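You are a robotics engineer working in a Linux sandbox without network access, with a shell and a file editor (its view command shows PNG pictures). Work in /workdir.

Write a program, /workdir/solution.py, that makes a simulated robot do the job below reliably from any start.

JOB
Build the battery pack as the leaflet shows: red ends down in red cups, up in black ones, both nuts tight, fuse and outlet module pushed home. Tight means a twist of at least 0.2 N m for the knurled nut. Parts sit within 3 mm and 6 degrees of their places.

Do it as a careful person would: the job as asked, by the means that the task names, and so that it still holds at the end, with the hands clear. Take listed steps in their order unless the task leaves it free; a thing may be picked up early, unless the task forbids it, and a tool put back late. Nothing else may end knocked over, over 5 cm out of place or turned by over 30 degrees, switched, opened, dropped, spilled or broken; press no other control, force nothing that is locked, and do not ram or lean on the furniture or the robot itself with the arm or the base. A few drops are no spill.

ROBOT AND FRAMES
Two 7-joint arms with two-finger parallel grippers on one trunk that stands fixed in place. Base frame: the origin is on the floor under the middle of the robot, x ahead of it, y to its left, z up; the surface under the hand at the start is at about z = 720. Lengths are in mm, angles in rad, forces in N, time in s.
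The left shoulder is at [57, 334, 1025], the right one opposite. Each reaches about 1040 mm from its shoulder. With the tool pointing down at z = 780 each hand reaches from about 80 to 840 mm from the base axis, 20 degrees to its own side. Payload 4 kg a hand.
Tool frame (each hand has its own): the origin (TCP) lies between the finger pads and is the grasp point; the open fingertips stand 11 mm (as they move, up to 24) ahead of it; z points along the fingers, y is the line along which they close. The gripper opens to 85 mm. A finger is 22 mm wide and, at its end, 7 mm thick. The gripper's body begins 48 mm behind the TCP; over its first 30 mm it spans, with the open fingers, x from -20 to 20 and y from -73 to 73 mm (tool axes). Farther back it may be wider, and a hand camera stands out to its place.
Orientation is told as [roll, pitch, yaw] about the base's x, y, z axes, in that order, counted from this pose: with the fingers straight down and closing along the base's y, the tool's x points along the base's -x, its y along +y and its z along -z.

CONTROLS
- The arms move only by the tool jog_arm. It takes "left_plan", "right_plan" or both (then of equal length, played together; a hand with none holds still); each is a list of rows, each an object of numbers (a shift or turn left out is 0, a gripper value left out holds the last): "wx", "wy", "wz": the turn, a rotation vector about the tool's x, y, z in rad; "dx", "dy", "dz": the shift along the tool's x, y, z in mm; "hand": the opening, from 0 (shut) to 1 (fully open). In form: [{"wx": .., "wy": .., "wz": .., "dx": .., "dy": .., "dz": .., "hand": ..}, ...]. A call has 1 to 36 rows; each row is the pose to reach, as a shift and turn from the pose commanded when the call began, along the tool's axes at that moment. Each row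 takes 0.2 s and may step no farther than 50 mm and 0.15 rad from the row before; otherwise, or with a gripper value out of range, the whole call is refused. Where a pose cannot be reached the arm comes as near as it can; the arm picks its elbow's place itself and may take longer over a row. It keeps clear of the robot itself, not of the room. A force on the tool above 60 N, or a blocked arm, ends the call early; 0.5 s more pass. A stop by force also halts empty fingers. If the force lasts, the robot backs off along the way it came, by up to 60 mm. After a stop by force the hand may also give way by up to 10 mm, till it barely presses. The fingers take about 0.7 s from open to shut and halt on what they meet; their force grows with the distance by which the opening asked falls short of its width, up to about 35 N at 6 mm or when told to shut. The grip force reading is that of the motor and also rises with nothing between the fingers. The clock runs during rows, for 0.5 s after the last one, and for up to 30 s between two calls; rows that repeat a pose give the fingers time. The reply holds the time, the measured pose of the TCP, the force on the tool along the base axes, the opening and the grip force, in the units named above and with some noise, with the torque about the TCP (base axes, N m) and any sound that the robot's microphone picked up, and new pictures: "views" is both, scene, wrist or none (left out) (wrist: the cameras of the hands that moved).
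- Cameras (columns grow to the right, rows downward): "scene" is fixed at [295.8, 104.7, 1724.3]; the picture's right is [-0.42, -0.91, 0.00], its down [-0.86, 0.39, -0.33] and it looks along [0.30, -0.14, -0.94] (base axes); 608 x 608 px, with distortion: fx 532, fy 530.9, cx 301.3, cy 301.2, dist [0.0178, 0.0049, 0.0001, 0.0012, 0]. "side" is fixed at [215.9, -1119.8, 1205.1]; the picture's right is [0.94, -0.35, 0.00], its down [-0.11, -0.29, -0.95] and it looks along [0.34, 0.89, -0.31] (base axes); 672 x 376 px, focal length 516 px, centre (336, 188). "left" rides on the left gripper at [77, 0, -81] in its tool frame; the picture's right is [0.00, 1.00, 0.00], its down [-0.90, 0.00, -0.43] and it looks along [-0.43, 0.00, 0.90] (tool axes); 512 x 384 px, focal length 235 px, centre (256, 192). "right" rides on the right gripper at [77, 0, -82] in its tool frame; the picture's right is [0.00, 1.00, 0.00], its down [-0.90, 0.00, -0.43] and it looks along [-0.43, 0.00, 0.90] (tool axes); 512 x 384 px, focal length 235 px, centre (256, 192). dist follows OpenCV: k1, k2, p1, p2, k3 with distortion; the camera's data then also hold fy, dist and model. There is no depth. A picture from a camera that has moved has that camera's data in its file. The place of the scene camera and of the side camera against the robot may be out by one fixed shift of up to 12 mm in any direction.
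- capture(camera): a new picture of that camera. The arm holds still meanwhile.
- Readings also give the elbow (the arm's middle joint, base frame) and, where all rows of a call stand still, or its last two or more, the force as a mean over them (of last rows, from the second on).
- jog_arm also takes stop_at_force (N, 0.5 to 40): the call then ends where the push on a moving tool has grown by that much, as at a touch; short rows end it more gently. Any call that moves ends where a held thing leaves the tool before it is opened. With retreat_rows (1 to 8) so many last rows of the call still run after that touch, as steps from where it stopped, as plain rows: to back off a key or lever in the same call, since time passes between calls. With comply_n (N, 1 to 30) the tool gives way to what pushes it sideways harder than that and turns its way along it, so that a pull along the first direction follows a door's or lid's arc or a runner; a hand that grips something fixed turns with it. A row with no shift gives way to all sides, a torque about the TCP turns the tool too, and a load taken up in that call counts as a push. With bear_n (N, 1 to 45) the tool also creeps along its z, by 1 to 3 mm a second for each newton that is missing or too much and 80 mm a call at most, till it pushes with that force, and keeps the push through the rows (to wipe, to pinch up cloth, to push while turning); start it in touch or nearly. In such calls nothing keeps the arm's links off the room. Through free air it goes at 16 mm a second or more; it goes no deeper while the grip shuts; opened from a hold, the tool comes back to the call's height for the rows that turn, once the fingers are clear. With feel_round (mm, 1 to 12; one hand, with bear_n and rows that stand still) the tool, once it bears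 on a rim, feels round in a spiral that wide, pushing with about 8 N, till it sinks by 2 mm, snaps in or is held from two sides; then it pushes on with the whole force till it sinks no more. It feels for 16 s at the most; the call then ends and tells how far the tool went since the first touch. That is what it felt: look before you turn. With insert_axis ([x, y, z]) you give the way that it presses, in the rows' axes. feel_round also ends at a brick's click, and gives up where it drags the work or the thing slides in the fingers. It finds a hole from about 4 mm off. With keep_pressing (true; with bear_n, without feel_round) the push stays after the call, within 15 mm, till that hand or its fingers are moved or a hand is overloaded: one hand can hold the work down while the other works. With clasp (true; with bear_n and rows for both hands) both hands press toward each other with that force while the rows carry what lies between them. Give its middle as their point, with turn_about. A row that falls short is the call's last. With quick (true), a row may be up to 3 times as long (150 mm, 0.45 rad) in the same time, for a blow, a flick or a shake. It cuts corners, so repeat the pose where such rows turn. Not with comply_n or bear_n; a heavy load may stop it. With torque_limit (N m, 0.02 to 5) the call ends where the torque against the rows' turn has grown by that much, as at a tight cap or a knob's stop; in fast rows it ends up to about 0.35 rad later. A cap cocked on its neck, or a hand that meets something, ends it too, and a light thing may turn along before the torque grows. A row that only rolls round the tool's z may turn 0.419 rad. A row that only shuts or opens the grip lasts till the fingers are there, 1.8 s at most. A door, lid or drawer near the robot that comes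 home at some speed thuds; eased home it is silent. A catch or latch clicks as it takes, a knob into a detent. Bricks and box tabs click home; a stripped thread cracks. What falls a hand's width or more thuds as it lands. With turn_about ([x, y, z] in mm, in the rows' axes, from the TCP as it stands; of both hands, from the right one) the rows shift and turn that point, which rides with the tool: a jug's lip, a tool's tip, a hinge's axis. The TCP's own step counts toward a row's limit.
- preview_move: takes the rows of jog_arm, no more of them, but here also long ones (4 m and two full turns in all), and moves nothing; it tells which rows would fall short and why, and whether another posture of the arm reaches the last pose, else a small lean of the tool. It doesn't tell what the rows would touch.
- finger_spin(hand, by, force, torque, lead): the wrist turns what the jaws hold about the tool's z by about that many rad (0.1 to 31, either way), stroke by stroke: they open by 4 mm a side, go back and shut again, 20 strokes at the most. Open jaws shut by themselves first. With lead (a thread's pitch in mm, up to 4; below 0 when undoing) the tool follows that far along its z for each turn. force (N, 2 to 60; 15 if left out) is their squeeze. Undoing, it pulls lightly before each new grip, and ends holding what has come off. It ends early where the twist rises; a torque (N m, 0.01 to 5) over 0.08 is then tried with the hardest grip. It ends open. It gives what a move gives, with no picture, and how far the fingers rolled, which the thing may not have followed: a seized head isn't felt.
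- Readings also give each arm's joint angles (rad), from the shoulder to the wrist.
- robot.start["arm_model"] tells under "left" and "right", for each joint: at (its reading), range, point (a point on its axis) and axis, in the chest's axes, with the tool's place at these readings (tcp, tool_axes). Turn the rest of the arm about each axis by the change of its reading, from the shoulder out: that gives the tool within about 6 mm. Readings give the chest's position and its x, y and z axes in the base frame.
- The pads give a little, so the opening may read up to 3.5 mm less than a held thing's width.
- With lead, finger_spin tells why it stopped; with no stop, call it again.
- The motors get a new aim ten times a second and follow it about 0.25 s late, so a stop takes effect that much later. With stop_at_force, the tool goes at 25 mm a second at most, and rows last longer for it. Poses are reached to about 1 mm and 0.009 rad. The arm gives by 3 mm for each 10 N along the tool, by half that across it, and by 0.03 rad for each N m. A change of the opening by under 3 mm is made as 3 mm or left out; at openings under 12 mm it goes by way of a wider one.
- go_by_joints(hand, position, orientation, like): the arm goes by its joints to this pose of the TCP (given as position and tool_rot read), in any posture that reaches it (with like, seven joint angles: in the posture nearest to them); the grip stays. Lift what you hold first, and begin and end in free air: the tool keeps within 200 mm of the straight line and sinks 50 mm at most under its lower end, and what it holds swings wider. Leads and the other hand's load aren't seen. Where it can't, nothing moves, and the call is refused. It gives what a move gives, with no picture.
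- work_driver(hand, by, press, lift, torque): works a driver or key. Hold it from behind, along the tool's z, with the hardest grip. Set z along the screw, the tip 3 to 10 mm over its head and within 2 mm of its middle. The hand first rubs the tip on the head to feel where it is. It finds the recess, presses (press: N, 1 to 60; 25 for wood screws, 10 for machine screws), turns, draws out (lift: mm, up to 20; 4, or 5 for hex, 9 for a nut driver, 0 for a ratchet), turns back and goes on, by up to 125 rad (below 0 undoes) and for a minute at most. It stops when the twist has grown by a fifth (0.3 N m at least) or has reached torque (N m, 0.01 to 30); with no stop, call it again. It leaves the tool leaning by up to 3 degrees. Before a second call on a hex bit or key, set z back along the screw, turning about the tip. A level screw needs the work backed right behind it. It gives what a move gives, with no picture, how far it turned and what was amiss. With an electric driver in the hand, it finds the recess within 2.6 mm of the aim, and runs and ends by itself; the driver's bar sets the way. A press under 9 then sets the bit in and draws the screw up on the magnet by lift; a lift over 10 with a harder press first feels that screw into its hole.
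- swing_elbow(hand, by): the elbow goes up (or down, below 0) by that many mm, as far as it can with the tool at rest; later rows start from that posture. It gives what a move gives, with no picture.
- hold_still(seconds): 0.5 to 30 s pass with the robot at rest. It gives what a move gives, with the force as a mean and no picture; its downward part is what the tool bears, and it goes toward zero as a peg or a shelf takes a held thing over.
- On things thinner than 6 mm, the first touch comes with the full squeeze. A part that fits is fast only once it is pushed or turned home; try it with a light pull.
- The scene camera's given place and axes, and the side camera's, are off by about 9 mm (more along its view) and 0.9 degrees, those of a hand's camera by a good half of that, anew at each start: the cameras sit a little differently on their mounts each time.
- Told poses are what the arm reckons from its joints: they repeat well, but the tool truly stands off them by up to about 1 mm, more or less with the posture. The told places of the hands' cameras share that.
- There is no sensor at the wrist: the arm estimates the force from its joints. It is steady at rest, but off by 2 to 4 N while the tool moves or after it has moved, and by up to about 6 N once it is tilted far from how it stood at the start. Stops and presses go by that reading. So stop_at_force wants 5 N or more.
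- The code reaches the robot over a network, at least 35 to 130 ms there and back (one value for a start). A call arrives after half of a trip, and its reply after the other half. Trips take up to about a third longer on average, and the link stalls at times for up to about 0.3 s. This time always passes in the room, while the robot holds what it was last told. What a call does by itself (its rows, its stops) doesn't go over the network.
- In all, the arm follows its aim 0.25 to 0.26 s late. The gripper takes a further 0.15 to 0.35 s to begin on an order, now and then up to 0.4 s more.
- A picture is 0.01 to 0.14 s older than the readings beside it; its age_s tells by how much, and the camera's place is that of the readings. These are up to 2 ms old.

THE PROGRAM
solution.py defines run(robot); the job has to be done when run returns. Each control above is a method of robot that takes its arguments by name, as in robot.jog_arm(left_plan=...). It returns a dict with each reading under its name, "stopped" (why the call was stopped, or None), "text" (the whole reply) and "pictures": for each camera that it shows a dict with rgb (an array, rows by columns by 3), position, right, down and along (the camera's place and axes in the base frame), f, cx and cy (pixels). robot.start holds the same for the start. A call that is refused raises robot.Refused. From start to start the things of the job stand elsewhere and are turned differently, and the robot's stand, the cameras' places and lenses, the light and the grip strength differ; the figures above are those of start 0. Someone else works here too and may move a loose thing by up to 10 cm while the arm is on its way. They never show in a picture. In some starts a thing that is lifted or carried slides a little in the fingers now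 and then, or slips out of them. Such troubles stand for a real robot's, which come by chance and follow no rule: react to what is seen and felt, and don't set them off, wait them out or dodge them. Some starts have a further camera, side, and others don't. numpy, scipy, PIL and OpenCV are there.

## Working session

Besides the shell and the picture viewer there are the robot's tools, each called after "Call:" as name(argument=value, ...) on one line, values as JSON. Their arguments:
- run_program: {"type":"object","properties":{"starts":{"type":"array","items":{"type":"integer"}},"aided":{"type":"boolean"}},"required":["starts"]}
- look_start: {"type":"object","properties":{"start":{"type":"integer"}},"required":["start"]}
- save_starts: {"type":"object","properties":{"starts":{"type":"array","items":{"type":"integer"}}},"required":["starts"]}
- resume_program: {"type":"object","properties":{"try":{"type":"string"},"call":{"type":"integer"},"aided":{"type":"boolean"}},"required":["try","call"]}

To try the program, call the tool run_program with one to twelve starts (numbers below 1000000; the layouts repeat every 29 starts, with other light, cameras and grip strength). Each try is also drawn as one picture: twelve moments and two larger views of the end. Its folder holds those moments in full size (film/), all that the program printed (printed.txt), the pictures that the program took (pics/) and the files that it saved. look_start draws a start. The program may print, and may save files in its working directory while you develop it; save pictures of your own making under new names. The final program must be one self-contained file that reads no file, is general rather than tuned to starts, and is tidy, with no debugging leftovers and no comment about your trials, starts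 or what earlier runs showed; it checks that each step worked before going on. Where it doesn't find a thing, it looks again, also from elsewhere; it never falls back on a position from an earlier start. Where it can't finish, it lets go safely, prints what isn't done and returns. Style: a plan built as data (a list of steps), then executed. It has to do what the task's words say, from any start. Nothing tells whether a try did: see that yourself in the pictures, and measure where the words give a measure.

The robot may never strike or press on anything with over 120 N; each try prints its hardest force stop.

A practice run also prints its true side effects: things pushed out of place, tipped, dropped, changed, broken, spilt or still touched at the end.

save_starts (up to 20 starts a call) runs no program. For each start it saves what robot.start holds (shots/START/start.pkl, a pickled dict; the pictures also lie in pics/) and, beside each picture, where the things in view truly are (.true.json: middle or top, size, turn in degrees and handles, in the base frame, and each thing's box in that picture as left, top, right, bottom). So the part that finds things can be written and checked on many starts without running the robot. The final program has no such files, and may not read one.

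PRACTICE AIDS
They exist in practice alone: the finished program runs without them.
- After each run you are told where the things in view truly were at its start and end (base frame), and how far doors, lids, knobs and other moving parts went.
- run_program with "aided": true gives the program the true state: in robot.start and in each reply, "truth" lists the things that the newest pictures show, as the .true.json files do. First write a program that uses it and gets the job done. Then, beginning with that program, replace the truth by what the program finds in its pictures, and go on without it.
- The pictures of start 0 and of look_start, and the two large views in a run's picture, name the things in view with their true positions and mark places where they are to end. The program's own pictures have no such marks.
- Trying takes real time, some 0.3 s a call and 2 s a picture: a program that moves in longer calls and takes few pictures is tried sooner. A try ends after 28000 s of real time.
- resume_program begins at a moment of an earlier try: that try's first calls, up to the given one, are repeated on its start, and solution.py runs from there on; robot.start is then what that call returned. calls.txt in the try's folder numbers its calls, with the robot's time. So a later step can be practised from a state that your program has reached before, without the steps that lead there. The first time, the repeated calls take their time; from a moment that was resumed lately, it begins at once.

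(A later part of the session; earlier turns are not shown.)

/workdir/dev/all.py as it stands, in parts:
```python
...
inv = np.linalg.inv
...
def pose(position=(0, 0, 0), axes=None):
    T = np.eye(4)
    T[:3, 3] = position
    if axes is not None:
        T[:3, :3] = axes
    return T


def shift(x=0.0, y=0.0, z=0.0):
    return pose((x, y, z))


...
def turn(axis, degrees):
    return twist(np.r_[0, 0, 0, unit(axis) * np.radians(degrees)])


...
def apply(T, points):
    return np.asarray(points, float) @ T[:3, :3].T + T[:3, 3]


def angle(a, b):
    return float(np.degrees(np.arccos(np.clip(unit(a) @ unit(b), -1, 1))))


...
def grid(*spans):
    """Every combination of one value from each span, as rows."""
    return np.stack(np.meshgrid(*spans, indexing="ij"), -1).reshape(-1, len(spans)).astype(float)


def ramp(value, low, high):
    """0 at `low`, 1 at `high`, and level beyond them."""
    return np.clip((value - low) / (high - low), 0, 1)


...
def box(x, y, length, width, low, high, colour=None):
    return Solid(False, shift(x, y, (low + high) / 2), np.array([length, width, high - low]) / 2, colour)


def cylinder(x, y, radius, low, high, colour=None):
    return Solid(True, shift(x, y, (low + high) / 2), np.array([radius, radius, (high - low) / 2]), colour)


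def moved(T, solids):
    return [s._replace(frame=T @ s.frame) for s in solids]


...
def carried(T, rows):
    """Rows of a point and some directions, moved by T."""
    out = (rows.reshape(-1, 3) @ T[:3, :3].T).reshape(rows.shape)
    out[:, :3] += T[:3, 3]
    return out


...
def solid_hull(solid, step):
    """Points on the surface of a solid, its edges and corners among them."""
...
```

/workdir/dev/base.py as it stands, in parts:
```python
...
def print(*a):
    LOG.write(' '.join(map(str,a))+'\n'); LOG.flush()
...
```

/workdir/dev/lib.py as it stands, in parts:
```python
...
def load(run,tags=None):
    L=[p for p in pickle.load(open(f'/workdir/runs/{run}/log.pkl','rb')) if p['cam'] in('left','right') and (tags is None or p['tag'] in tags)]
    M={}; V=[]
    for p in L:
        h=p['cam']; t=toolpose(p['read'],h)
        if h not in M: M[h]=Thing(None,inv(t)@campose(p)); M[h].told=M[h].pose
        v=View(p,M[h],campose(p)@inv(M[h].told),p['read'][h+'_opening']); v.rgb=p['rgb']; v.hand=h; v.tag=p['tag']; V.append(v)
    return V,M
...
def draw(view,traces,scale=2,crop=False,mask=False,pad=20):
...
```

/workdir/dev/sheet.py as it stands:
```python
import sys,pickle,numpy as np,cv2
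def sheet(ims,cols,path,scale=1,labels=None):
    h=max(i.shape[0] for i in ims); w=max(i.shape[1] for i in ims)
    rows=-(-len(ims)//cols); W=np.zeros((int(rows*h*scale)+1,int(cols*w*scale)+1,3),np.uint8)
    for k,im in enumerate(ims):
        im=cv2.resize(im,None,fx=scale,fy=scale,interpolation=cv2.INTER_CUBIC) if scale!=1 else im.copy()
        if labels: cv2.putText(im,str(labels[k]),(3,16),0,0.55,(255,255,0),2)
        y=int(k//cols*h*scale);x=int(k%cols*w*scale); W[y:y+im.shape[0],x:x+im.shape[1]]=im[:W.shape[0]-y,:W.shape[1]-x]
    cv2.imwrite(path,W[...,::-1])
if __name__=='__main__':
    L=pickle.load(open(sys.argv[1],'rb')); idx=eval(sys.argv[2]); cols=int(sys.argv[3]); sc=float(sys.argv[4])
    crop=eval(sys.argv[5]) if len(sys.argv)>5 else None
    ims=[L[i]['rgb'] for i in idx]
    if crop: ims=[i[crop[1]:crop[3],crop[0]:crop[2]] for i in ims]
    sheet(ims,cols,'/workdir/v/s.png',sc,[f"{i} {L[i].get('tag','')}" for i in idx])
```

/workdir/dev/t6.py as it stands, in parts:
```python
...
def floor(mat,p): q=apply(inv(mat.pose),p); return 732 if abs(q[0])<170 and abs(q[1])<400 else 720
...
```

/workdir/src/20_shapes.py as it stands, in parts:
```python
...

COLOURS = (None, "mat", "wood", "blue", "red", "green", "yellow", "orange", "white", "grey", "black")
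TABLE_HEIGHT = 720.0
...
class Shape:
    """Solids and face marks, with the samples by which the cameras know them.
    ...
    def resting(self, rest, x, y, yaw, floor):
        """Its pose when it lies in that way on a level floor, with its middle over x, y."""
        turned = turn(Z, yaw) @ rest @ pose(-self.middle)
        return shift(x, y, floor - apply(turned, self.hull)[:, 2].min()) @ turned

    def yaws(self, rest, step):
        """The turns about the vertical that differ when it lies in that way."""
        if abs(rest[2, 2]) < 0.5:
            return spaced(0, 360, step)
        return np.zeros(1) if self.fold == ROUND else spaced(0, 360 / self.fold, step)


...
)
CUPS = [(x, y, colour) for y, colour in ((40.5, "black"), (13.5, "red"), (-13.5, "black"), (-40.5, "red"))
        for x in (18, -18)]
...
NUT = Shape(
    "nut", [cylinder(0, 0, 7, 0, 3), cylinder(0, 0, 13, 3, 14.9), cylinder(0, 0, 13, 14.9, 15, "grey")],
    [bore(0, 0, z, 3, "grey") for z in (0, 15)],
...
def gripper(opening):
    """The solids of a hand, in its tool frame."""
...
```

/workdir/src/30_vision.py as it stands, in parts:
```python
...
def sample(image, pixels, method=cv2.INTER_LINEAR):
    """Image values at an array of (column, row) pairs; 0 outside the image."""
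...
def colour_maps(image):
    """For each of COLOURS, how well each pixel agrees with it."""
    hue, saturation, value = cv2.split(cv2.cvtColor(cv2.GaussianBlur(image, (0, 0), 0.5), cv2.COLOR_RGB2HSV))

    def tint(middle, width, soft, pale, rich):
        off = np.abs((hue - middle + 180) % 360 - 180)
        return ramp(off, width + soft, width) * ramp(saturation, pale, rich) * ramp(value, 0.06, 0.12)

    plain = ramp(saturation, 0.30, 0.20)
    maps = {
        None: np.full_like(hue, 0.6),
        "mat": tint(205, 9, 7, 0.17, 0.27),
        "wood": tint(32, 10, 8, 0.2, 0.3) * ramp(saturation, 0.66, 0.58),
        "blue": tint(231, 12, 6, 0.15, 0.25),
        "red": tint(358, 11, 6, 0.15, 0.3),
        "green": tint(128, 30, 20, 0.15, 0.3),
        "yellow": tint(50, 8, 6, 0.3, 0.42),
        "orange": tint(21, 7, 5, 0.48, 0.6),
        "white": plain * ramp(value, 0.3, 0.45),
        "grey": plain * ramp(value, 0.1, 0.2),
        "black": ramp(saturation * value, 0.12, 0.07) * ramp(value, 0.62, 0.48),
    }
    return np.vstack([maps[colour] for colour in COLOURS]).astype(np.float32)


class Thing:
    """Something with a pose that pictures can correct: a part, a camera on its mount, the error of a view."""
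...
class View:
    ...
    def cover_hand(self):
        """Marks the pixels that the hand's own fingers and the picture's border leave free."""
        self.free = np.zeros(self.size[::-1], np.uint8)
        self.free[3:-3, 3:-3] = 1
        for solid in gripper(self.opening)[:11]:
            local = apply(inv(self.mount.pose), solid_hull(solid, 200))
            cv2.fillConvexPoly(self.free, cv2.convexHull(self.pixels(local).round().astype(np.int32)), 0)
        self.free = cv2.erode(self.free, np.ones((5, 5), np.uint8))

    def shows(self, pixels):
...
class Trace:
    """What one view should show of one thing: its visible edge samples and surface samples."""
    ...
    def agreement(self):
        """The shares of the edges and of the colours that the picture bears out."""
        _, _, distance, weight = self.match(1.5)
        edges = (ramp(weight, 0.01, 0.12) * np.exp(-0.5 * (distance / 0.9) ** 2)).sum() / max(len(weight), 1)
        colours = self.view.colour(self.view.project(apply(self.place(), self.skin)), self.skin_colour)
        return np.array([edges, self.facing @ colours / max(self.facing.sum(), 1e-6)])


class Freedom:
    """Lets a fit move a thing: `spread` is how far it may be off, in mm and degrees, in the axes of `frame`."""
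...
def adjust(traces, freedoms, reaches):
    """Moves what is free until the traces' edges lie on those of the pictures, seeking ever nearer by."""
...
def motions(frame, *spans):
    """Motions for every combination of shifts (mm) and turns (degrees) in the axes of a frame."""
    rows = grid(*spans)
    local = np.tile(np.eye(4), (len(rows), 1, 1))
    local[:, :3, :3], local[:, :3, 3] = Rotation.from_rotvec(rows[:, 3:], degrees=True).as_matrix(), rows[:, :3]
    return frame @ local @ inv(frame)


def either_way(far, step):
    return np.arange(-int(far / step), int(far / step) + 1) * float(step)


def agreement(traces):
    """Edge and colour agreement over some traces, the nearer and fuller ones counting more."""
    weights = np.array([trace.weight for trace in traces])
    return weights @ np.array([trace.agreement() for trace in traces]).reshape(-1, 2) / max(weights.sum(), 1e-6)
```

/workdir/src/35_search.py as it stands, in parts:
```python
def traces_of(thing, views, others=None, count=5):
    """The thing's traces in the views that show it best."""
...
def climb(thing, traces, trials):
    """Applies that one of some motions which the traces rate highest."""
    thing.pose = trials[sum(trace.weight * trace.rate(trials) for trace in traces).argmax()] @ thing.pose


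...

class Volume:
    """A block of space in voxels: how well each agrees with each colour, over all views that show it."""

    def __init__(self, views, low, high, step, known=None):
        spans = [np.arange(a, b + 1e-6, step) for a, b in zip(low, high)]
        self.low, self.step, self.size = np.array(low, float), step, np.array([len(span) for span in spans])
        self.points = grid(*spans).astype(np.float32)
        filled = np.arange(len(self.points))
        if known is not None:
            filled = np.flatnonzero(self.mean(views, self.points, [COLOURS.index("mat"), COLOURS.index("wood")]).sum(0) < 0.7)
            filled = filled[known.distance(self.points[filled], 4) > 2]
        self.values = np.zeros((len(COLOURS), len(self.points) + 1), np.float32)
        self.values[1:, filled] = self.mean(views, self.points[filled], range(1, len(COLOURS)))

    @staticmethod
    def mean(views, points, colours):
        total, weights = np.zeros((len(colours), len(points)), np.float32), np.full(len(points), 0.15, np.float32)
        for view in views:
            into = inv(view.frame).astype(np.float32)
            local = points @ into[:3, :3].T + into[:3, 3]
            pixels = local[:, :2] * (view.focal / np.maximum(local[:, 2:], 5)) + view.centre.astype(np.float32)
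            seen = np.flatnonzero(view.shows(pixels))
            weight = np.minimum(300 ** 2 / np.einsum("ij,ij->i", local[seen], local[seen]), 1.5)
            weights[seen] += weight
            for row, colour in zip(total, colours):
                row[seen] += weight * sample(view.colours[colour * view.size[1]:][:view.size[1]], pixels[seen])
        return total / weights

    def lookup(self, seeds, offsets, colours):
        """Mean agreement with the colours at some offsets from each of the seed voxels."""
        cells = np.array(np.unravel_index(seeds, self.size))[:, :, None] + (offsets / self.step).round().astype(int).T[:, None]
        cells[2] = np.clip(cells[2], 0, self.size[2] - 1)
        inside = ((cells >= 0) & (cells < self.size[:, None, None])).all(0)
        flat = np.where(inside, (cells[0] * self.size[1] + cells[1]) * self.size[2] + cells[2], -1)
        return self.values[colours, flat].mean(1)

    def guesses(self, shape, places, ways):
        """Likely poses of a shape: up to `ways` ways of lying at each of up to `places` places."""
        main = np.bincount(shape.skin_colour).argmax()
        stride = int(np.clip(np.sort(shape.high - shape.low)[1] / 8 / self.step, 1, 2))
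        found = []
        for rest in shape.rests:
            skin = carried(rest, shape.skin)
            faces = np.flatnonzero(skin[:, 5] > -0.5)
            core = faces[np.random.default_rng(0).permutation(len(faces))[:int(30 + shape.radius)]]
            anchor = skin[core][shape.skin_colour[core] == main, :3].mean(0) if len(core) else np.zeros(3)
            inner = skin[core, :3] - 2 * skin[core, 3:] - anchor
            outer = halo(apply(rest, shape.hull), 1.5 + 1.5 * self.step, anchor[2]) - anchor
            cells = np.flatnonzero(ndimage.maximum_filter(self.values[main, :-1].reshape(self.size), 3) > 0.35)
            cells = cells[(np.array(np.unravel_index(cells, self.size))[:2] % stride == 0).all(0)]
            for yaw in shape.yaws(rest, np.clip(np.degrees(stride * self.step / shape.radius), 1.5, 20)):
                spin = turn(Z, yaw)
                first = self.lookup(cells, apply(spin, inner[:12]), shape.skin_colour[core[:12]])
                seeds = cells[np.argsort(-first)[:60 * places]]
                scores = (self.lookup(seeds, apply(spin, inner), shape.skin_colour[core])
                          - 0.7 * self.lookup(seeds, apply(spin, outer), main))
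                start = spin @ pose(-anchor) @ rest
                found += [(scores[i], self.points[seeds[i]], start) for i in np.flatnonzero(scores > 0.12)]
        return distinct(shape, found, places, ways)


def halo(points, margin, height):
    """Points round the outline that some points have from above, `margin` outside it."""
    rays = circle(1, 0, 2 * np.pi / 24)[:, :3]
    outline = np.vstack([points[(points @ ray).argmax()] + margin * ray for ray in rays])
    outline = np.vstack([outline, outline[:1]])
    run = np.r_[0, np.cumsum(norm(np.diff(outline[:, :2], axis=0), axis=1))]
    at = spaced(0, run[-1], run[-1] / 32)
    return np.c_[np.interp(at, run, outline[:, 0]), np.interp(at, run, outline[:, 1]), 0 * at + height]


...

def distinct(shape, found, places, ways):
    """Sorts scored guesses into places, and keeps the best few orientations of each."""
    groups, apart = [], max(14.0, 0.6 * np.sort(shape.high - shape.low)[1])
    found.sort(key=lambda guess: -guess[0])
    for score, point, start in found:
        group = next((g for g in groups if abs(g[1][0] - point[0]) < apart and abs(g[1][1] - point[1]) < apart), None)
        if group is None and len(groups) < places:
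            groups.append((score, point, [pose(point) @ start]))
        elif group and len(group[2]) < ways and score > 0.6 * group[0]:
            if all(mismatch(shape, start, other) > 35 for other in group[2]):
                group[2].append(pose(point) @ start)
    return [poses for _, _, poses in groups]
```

View /workdir/v/s.png

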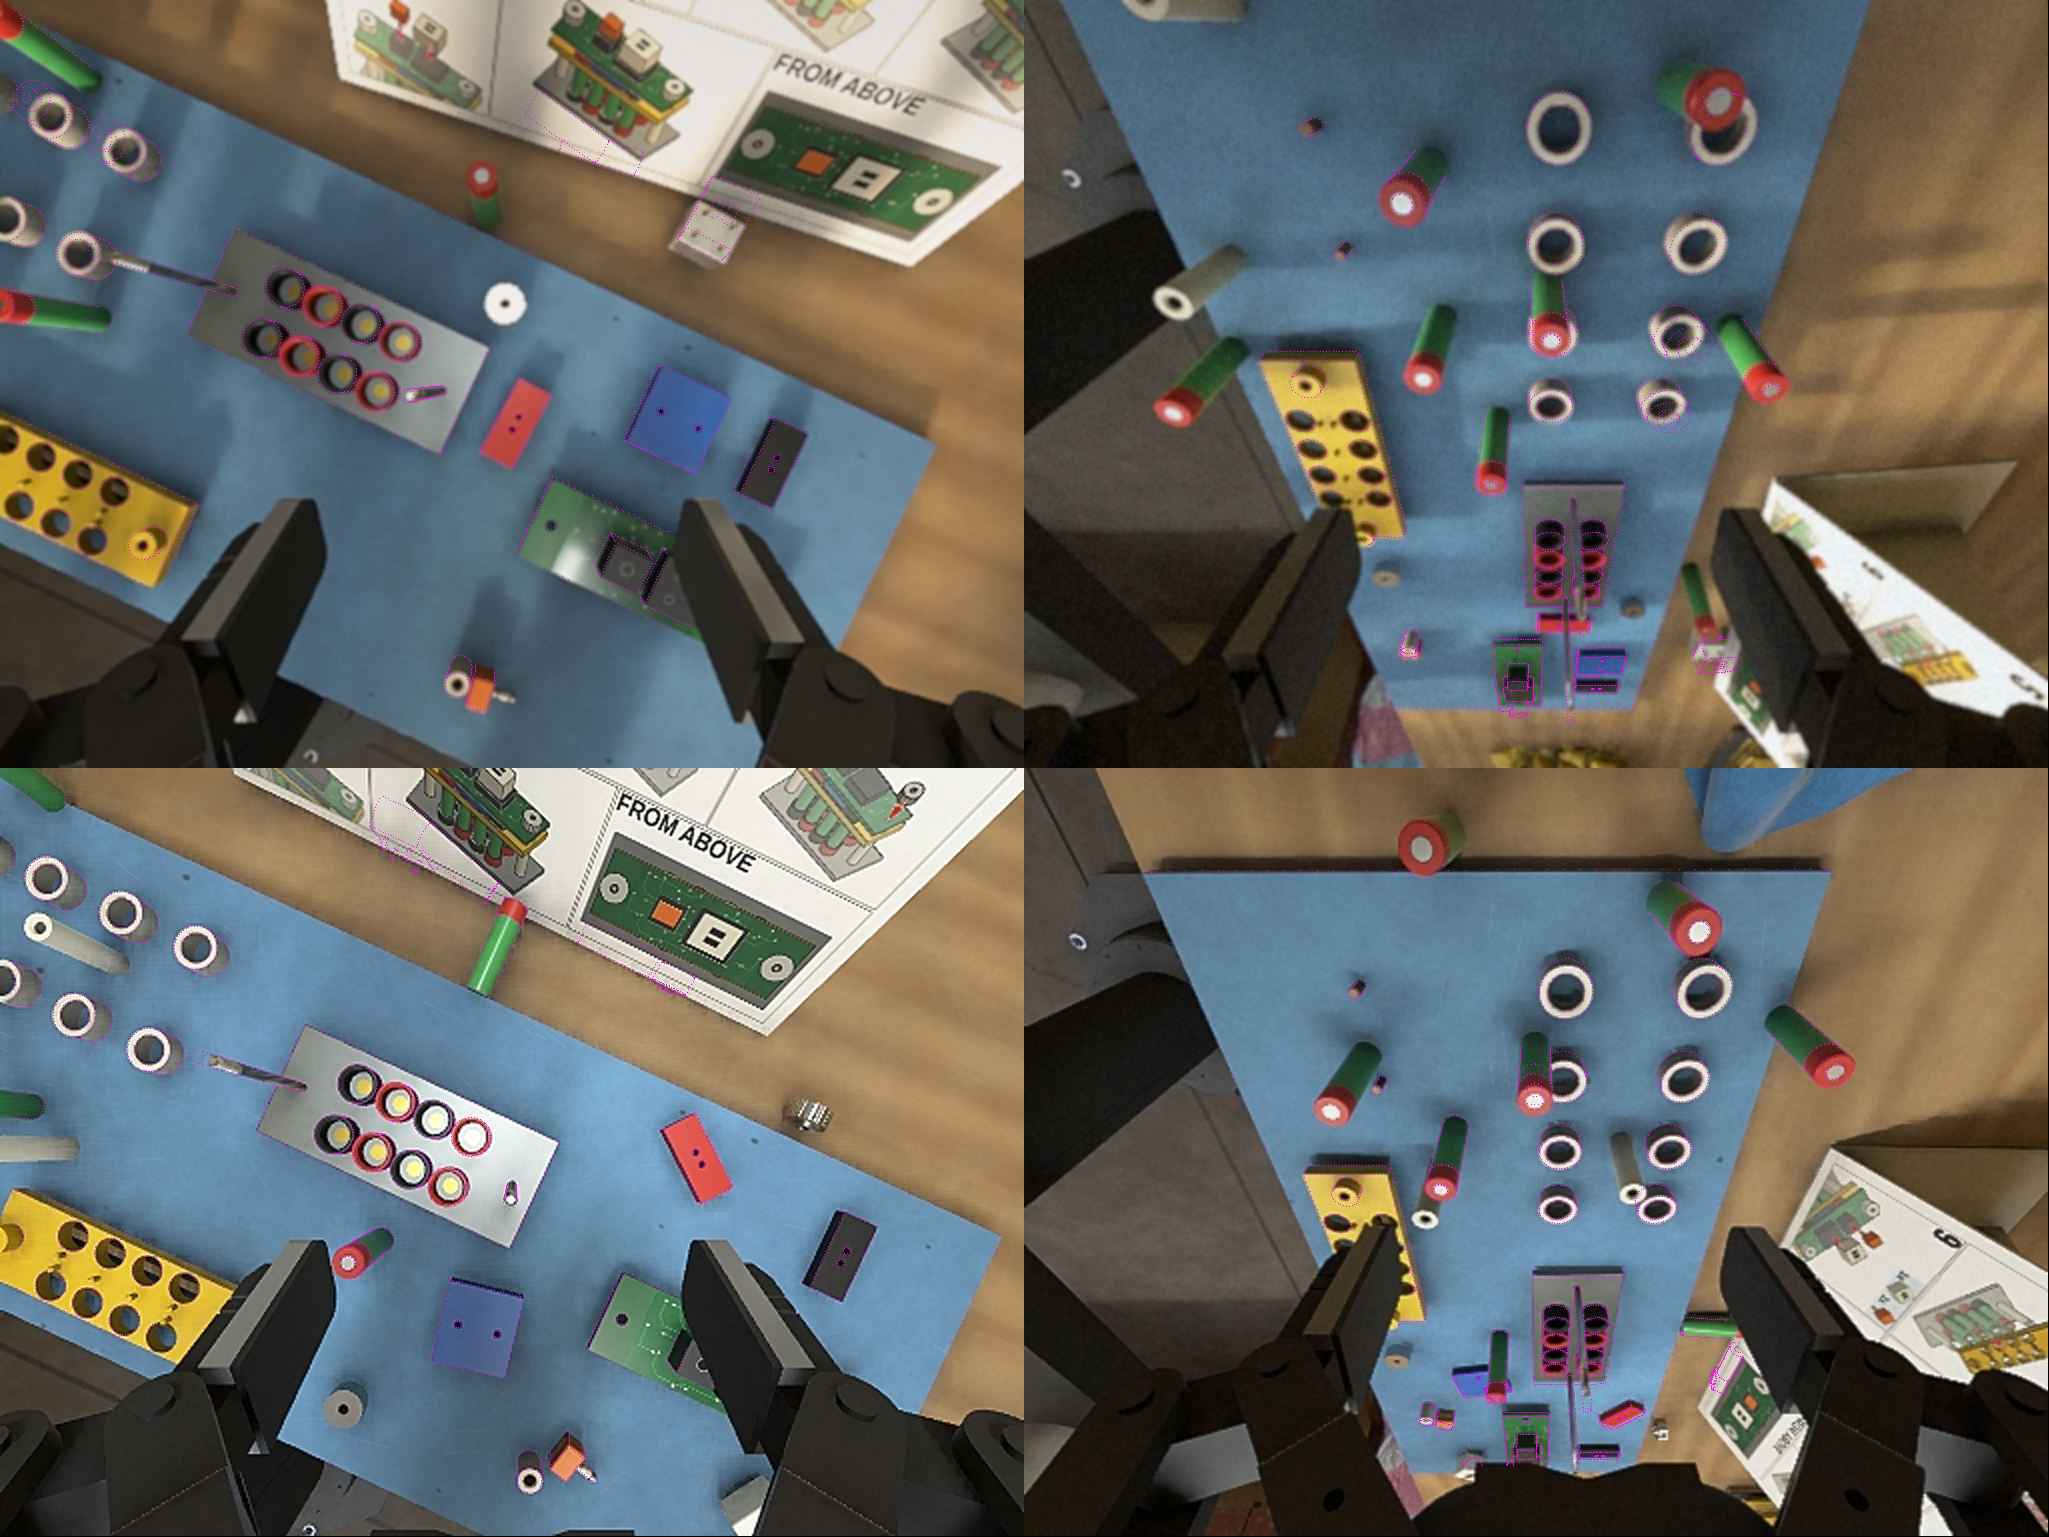

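```bash
cd /workdir; python3 - <<'E'
s=open('src/35_search.py').read()
i=s.index('class Volume:'); j=s.index('def halo(')
s=s[:i]+'''class Volume:
    """A block of space in voxels: how well each agrees with each colour, over all views that show it.

    Pixels that the `known` solids account for are left out.
    """

    def __init__(self, views, low, high, step, known=()):
        spans = [np.arange(a, b + 1e-6, step) for a, b in zip(low, high)]
        self.low, self.step, self.size = np.array(low, float), step, np.array([len(span) for span in spans])
        self.points = grid(*spans).astype(np.float32)
        masks = [view.unclaimed(known) for view in views]
        filled = np.arange(len(self.points))
        if known:
            ground = self.mean(views, masks, self.points, [COLOURS.index("mat"), COLOURS.index("wood")])
            filled = np.flatnonzero(ground.sum(0) < 0.85)
        self.values = np.zeros((len(COLOURS), len(self.points) + 1), np.float32)
        self.values[1:, filled] = self.mean(views, masks, self.points[filled], range(1, len(COLOURS)))

    @staticmethod
    def mean(views, masks, points, colours):
        total, weights = np.zeros((len(colours), len(points)), np.float32), np.full(len(points), 0.3, np.float32)
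        for view, mask in zip(views, masks):
            into = inv(view.frame).astype(np.float32)
            local = points @ into[:3, :3].T + into[:3, 3]
            pixels = local[:, :2] * (view.focal / np.maximum(local[:, 2:], 5)) + view.centre.astype(np.float32)
            seen = np.flatnonzero(sample(mask, pixels, cv2.INTER_NEAREST))
            weight = np.minimum(300 ** 2 / np.einsum("ij,ij->i", local[seen], local[seen]), 1.5)
            weights[seen] += weight
            for row, colour in zip(total, colours):
                row[seen] += weight * sample(view.colours[colour * view.size[1]:][:view.size[1]], pixels[seen])
        return total / weights

    def lookup(self, seeds, offsets, colours):
        """Mean agreement with the colours at some offsets from each of the seed voxels."""
        steps = (offsets / self.step).round().astype(int)
        cells = np.array(np.unravel_index(seeds, self.size))[:, :, None] + steps.T[:, None]
        cells[2] = np.clip(cells[2], 0, self.size[2] - 1)
        inside = ((cells >= 0) & (cells < self.size[:, None, None])).all(0)
        flat = np.where(inside, (cells[0] * self.size[1] + cells[1]) * self.size[2] + cells[2], -1)
        return self.values[colours, flat].mean(1)

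    def guesses(self, shape, places, floor=None):
        """Likely poses of a shape, in groups for up to so many places. `floor` gives the height under points."""
        main = np.bincount(shape.skin_colour).argmax()
        stride = 2 if shape.radius > 60 else 1
        coloured = np.flatnonzero(ndimage.maximum_filter(self.values[main, :-1].reshape(self.size), 3) > 0.3)
        coloured = coloured[(np.array(np.unravel_index(coloured, self.size))[:2] % stride == 0).all(0)]
        found = []
        for rest in shape.rests:
            lying = shape.resting(rest, 0, 0, 0, 0)
            skin = carried(lying, shape.skin)
            core = np.random.default_rng(0).permutation(np.flatnonzero(skin[:, 5] > -0.5))[:int(30 + shape.radius)]
            anchor, colours = skin[core, :3].mean(0), shape.skin_colour[core]
            inner = skin[core, :3] - 1.5 * skin[core, 3:] - anchor
            outer = halo(apply(lying, shape.hull), 1.5 + 1.5 * self.step, anchor[2]) - anchor
            cells, points = coloured, self.points[coloured]
            if floor:
                points[:, 2] = floor(points) + anchor[2]
                level = np.abs(self.points[cells, 2] - points[:, 2]) <= self.step / 2
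                cells, points = cells[level], points[level]
            for yaw in shape.yaws(rest, np.clip(np.degrees(stride * self.step / shape.radius), 1.5, 15)):
                spin = turn(Z, yaw)
                best = np.argsort(-self.lookup(cells, apply(spin, inner[:14]), colours[:14]))[:50 * places]
                scores = (self.lookup(cells[best], apply(spin, inner), colours)
                          - 0.7 * self.lookup(cells[best], apply(spin, outer), main))
                start = spin @ pose(-anchor) @ lying
                found += [(score, point, start) for score, point in zip(scores, points[best]) if score > 0.1]
        return distinct(shape, found, places)


'''+s[j:]
s=s.replace('def distinct(shape, found, places, ways):','def distinct(shape, found, places, ways=6):')
s=s.replace('''    found.sort(key=lambda guess: -guess[0])
    for score, point, start in found:
''','''    for score, point, start in sorted(found, key=lambda guess: -guess[0])[:4000]:
''')
open('src/35_search.py','w').write(s)
s=open('src/30_vision.py').read()
s=s.replace('''        self.free = np.zeros(self.size[::-1], np.uint8)
        self.free[3:-3, 3:-3] = 1
        for solid in gripper(self.opening)[:11]:
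            local = apply(inv(self.mount.pose), solid_hull(solid, 200))
            cv2.fillConvexPoly(self.free, cv2.convexHull(self.pixels(local).round().astype(np.int32)), 0)
        self.free = cv2.erode(self.free, np.ones((5, 5), np.uint8))
''','''        self.free = 1 - self.stencil(moved(self.tool @ self.error.pose, gripper(self.opening)[:11]), 2)
        self.free[:4] = self.free[-4:] = self.free[:, :4] = self.free[:, -4:] = 0

    def stencil(self, solids, grow):
        """The pixels that some solids cover, grown by so many."""
        covered = np.zeros(self.size[::-1], np.uint8)
        for solid in solids:
            local = apply(inv(self.frame), solid_hull(solid, 40))
            if (local[:, 2] > 10).any():
                pixels = self.pixels(local[local[:, 2] > 10]).round().astype(np.int32)
                cv2.fillConvexPoly(covered, cv2.convexHull(pixels), 1)
        return cv2.dilate(covered, np.ones((2 * grow + 1,) * 2, np.uint8))

    def unclaimed(self, solids):
        """The free pixels that none of the solids covers."""
        return self.free & (1 - self.stencil(solids, 1))
''')
s=s.replace('''    maps = {
''','''    ripple = cv2.GaussianBlur(np.abs(value - cv2.GaussianBlur(value, (0, 0), 1.5)), (0, 0), 2)
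    maps = {
''').replace('''        "black": ramp''','''        "knurl": np.maximum(plain * ramp(value, 0.1, 0.2), ramp(ripple, 0.025, 0.05)),
        "black": ramp''')
open('src/30_vision.py','w').write(s)
s=open('src/20_shapes.py').read()
s=s.replace('"grey", "black")','"grey", "knurl", "black")').replace("cylinder(0, 0, 13, 3, 14.9), cylinder(0, 0, 13, 14.9, 15, \"grey\")","cylinder(0, 0, 13, 3, 15, \"knurl\")")
s=s.replace('''CUPS = [''','''LEAFLET_FOOT = Shape("leaflet", [box(0, 0, 8, 420, 0, 1, "white")], step=6)
CUPS = [''')
open('src/20_shapes.py','w').write(s)
E
cat > dev/t7.py <<'E'
from lib import *
R=pickle.load(open('mounts.pkl','rb')); ims=[]
for s in (0,2,8,9,13,21):
    run='006_start%d'%s; V,M=load(run)
    for h in M: M[h].pose=R[run][h]
    for v in V: v.cover_hand()
    t0=time.time(); vol=Volume(V,(840,-600,720.5),(1150,600,720.5),2.5); G=vol.guesses(LEAFLET_FOOT,2); print(s,time.time()-t0,[[(g[:3,3].round(),round(np.degrees(np.arctan2(g[1,0],g[0,0])),1)) for g in gg] for gg in G])
    g=G[0][0]; g=g if g[0,0]>0 else g@turn(Z,180); g=g@shift(-4)
    sol=[box(1,0,2,420,0,297,'white')]; t=Thing(Shape('l',sol,step=20),g@turn(Y,20)); T=traces_of(t,V,None,12)
    climb(t,T,motions(g,either_way(4,1),either_way(12,3),[0],[0],either_way(15,1.5),either_way(1,.5)))
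    adjust(T,[Freedom(t,g,[3,10,0,0,5,1])],[5,4,3,2]); print('   ',t.pose[:3,3],angle(t.pose[:3,2],Z),agreement(T))
    ims+=[draw(V[i],[Trace(V[i],t)],1) for i in(3,9)]
sheet(ims,4,'/workdir/v/s.png')
E
cd dev; python3 t7.py
```

```text
0 0.23967361450195312 [[(array([940., -80., 720.]), np.float64(15.7))], [(array([935., -65., 720.]), np.float64(15.7))]]
    [933.15 -74.56 719.84] 27.530044249593967 [0.61 0.81]
2 0.24836969375610352 [[(array([ 920., -175.,  720.]), np.float64(6.7))], [(array([ 915., -145.,  720.]), np.float64(6.7))]]
    [ 913.3  -165.9   719.87] 25.47599425778427 [0.83 0.74]
8 0.260453462600708 [[(array([ 890., -195.,  720.]), np.float64(0.7))], [(array([ 890., -210.,  720.]), np.float64(0.7))]]
    [ 884.47 -197.53  719.86] 26.022350664882737 [0.72 0.76]
9 0.45525288581848145 [[(array([ 940., -175.,  720.]), np.float64(8.2))], [(array([ 945., -205.,  720.]), np.float64(8.2))]]
    [ 935.68 -178.46  719.84] 23.995499267734118 [0.74 0.71]
13 0.24644064903259277 [[(array([940., -80., 720.]), np.float64(2.2))], [(array([940., -60., 720.]), np.float64(2.2))]]
    [935.8  -81.4  719.81] 24.259703624512717 [0.59 0.75]
21 0.2685256004333496 [[(array([905., -70., 720.]), np.float64(179.2))], [(array([905., -45., 720.]), np.float64(179.2))]]
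    [897.61 -77.58 719.8 ] 26.793631824494174 [0.66 0.78]
```

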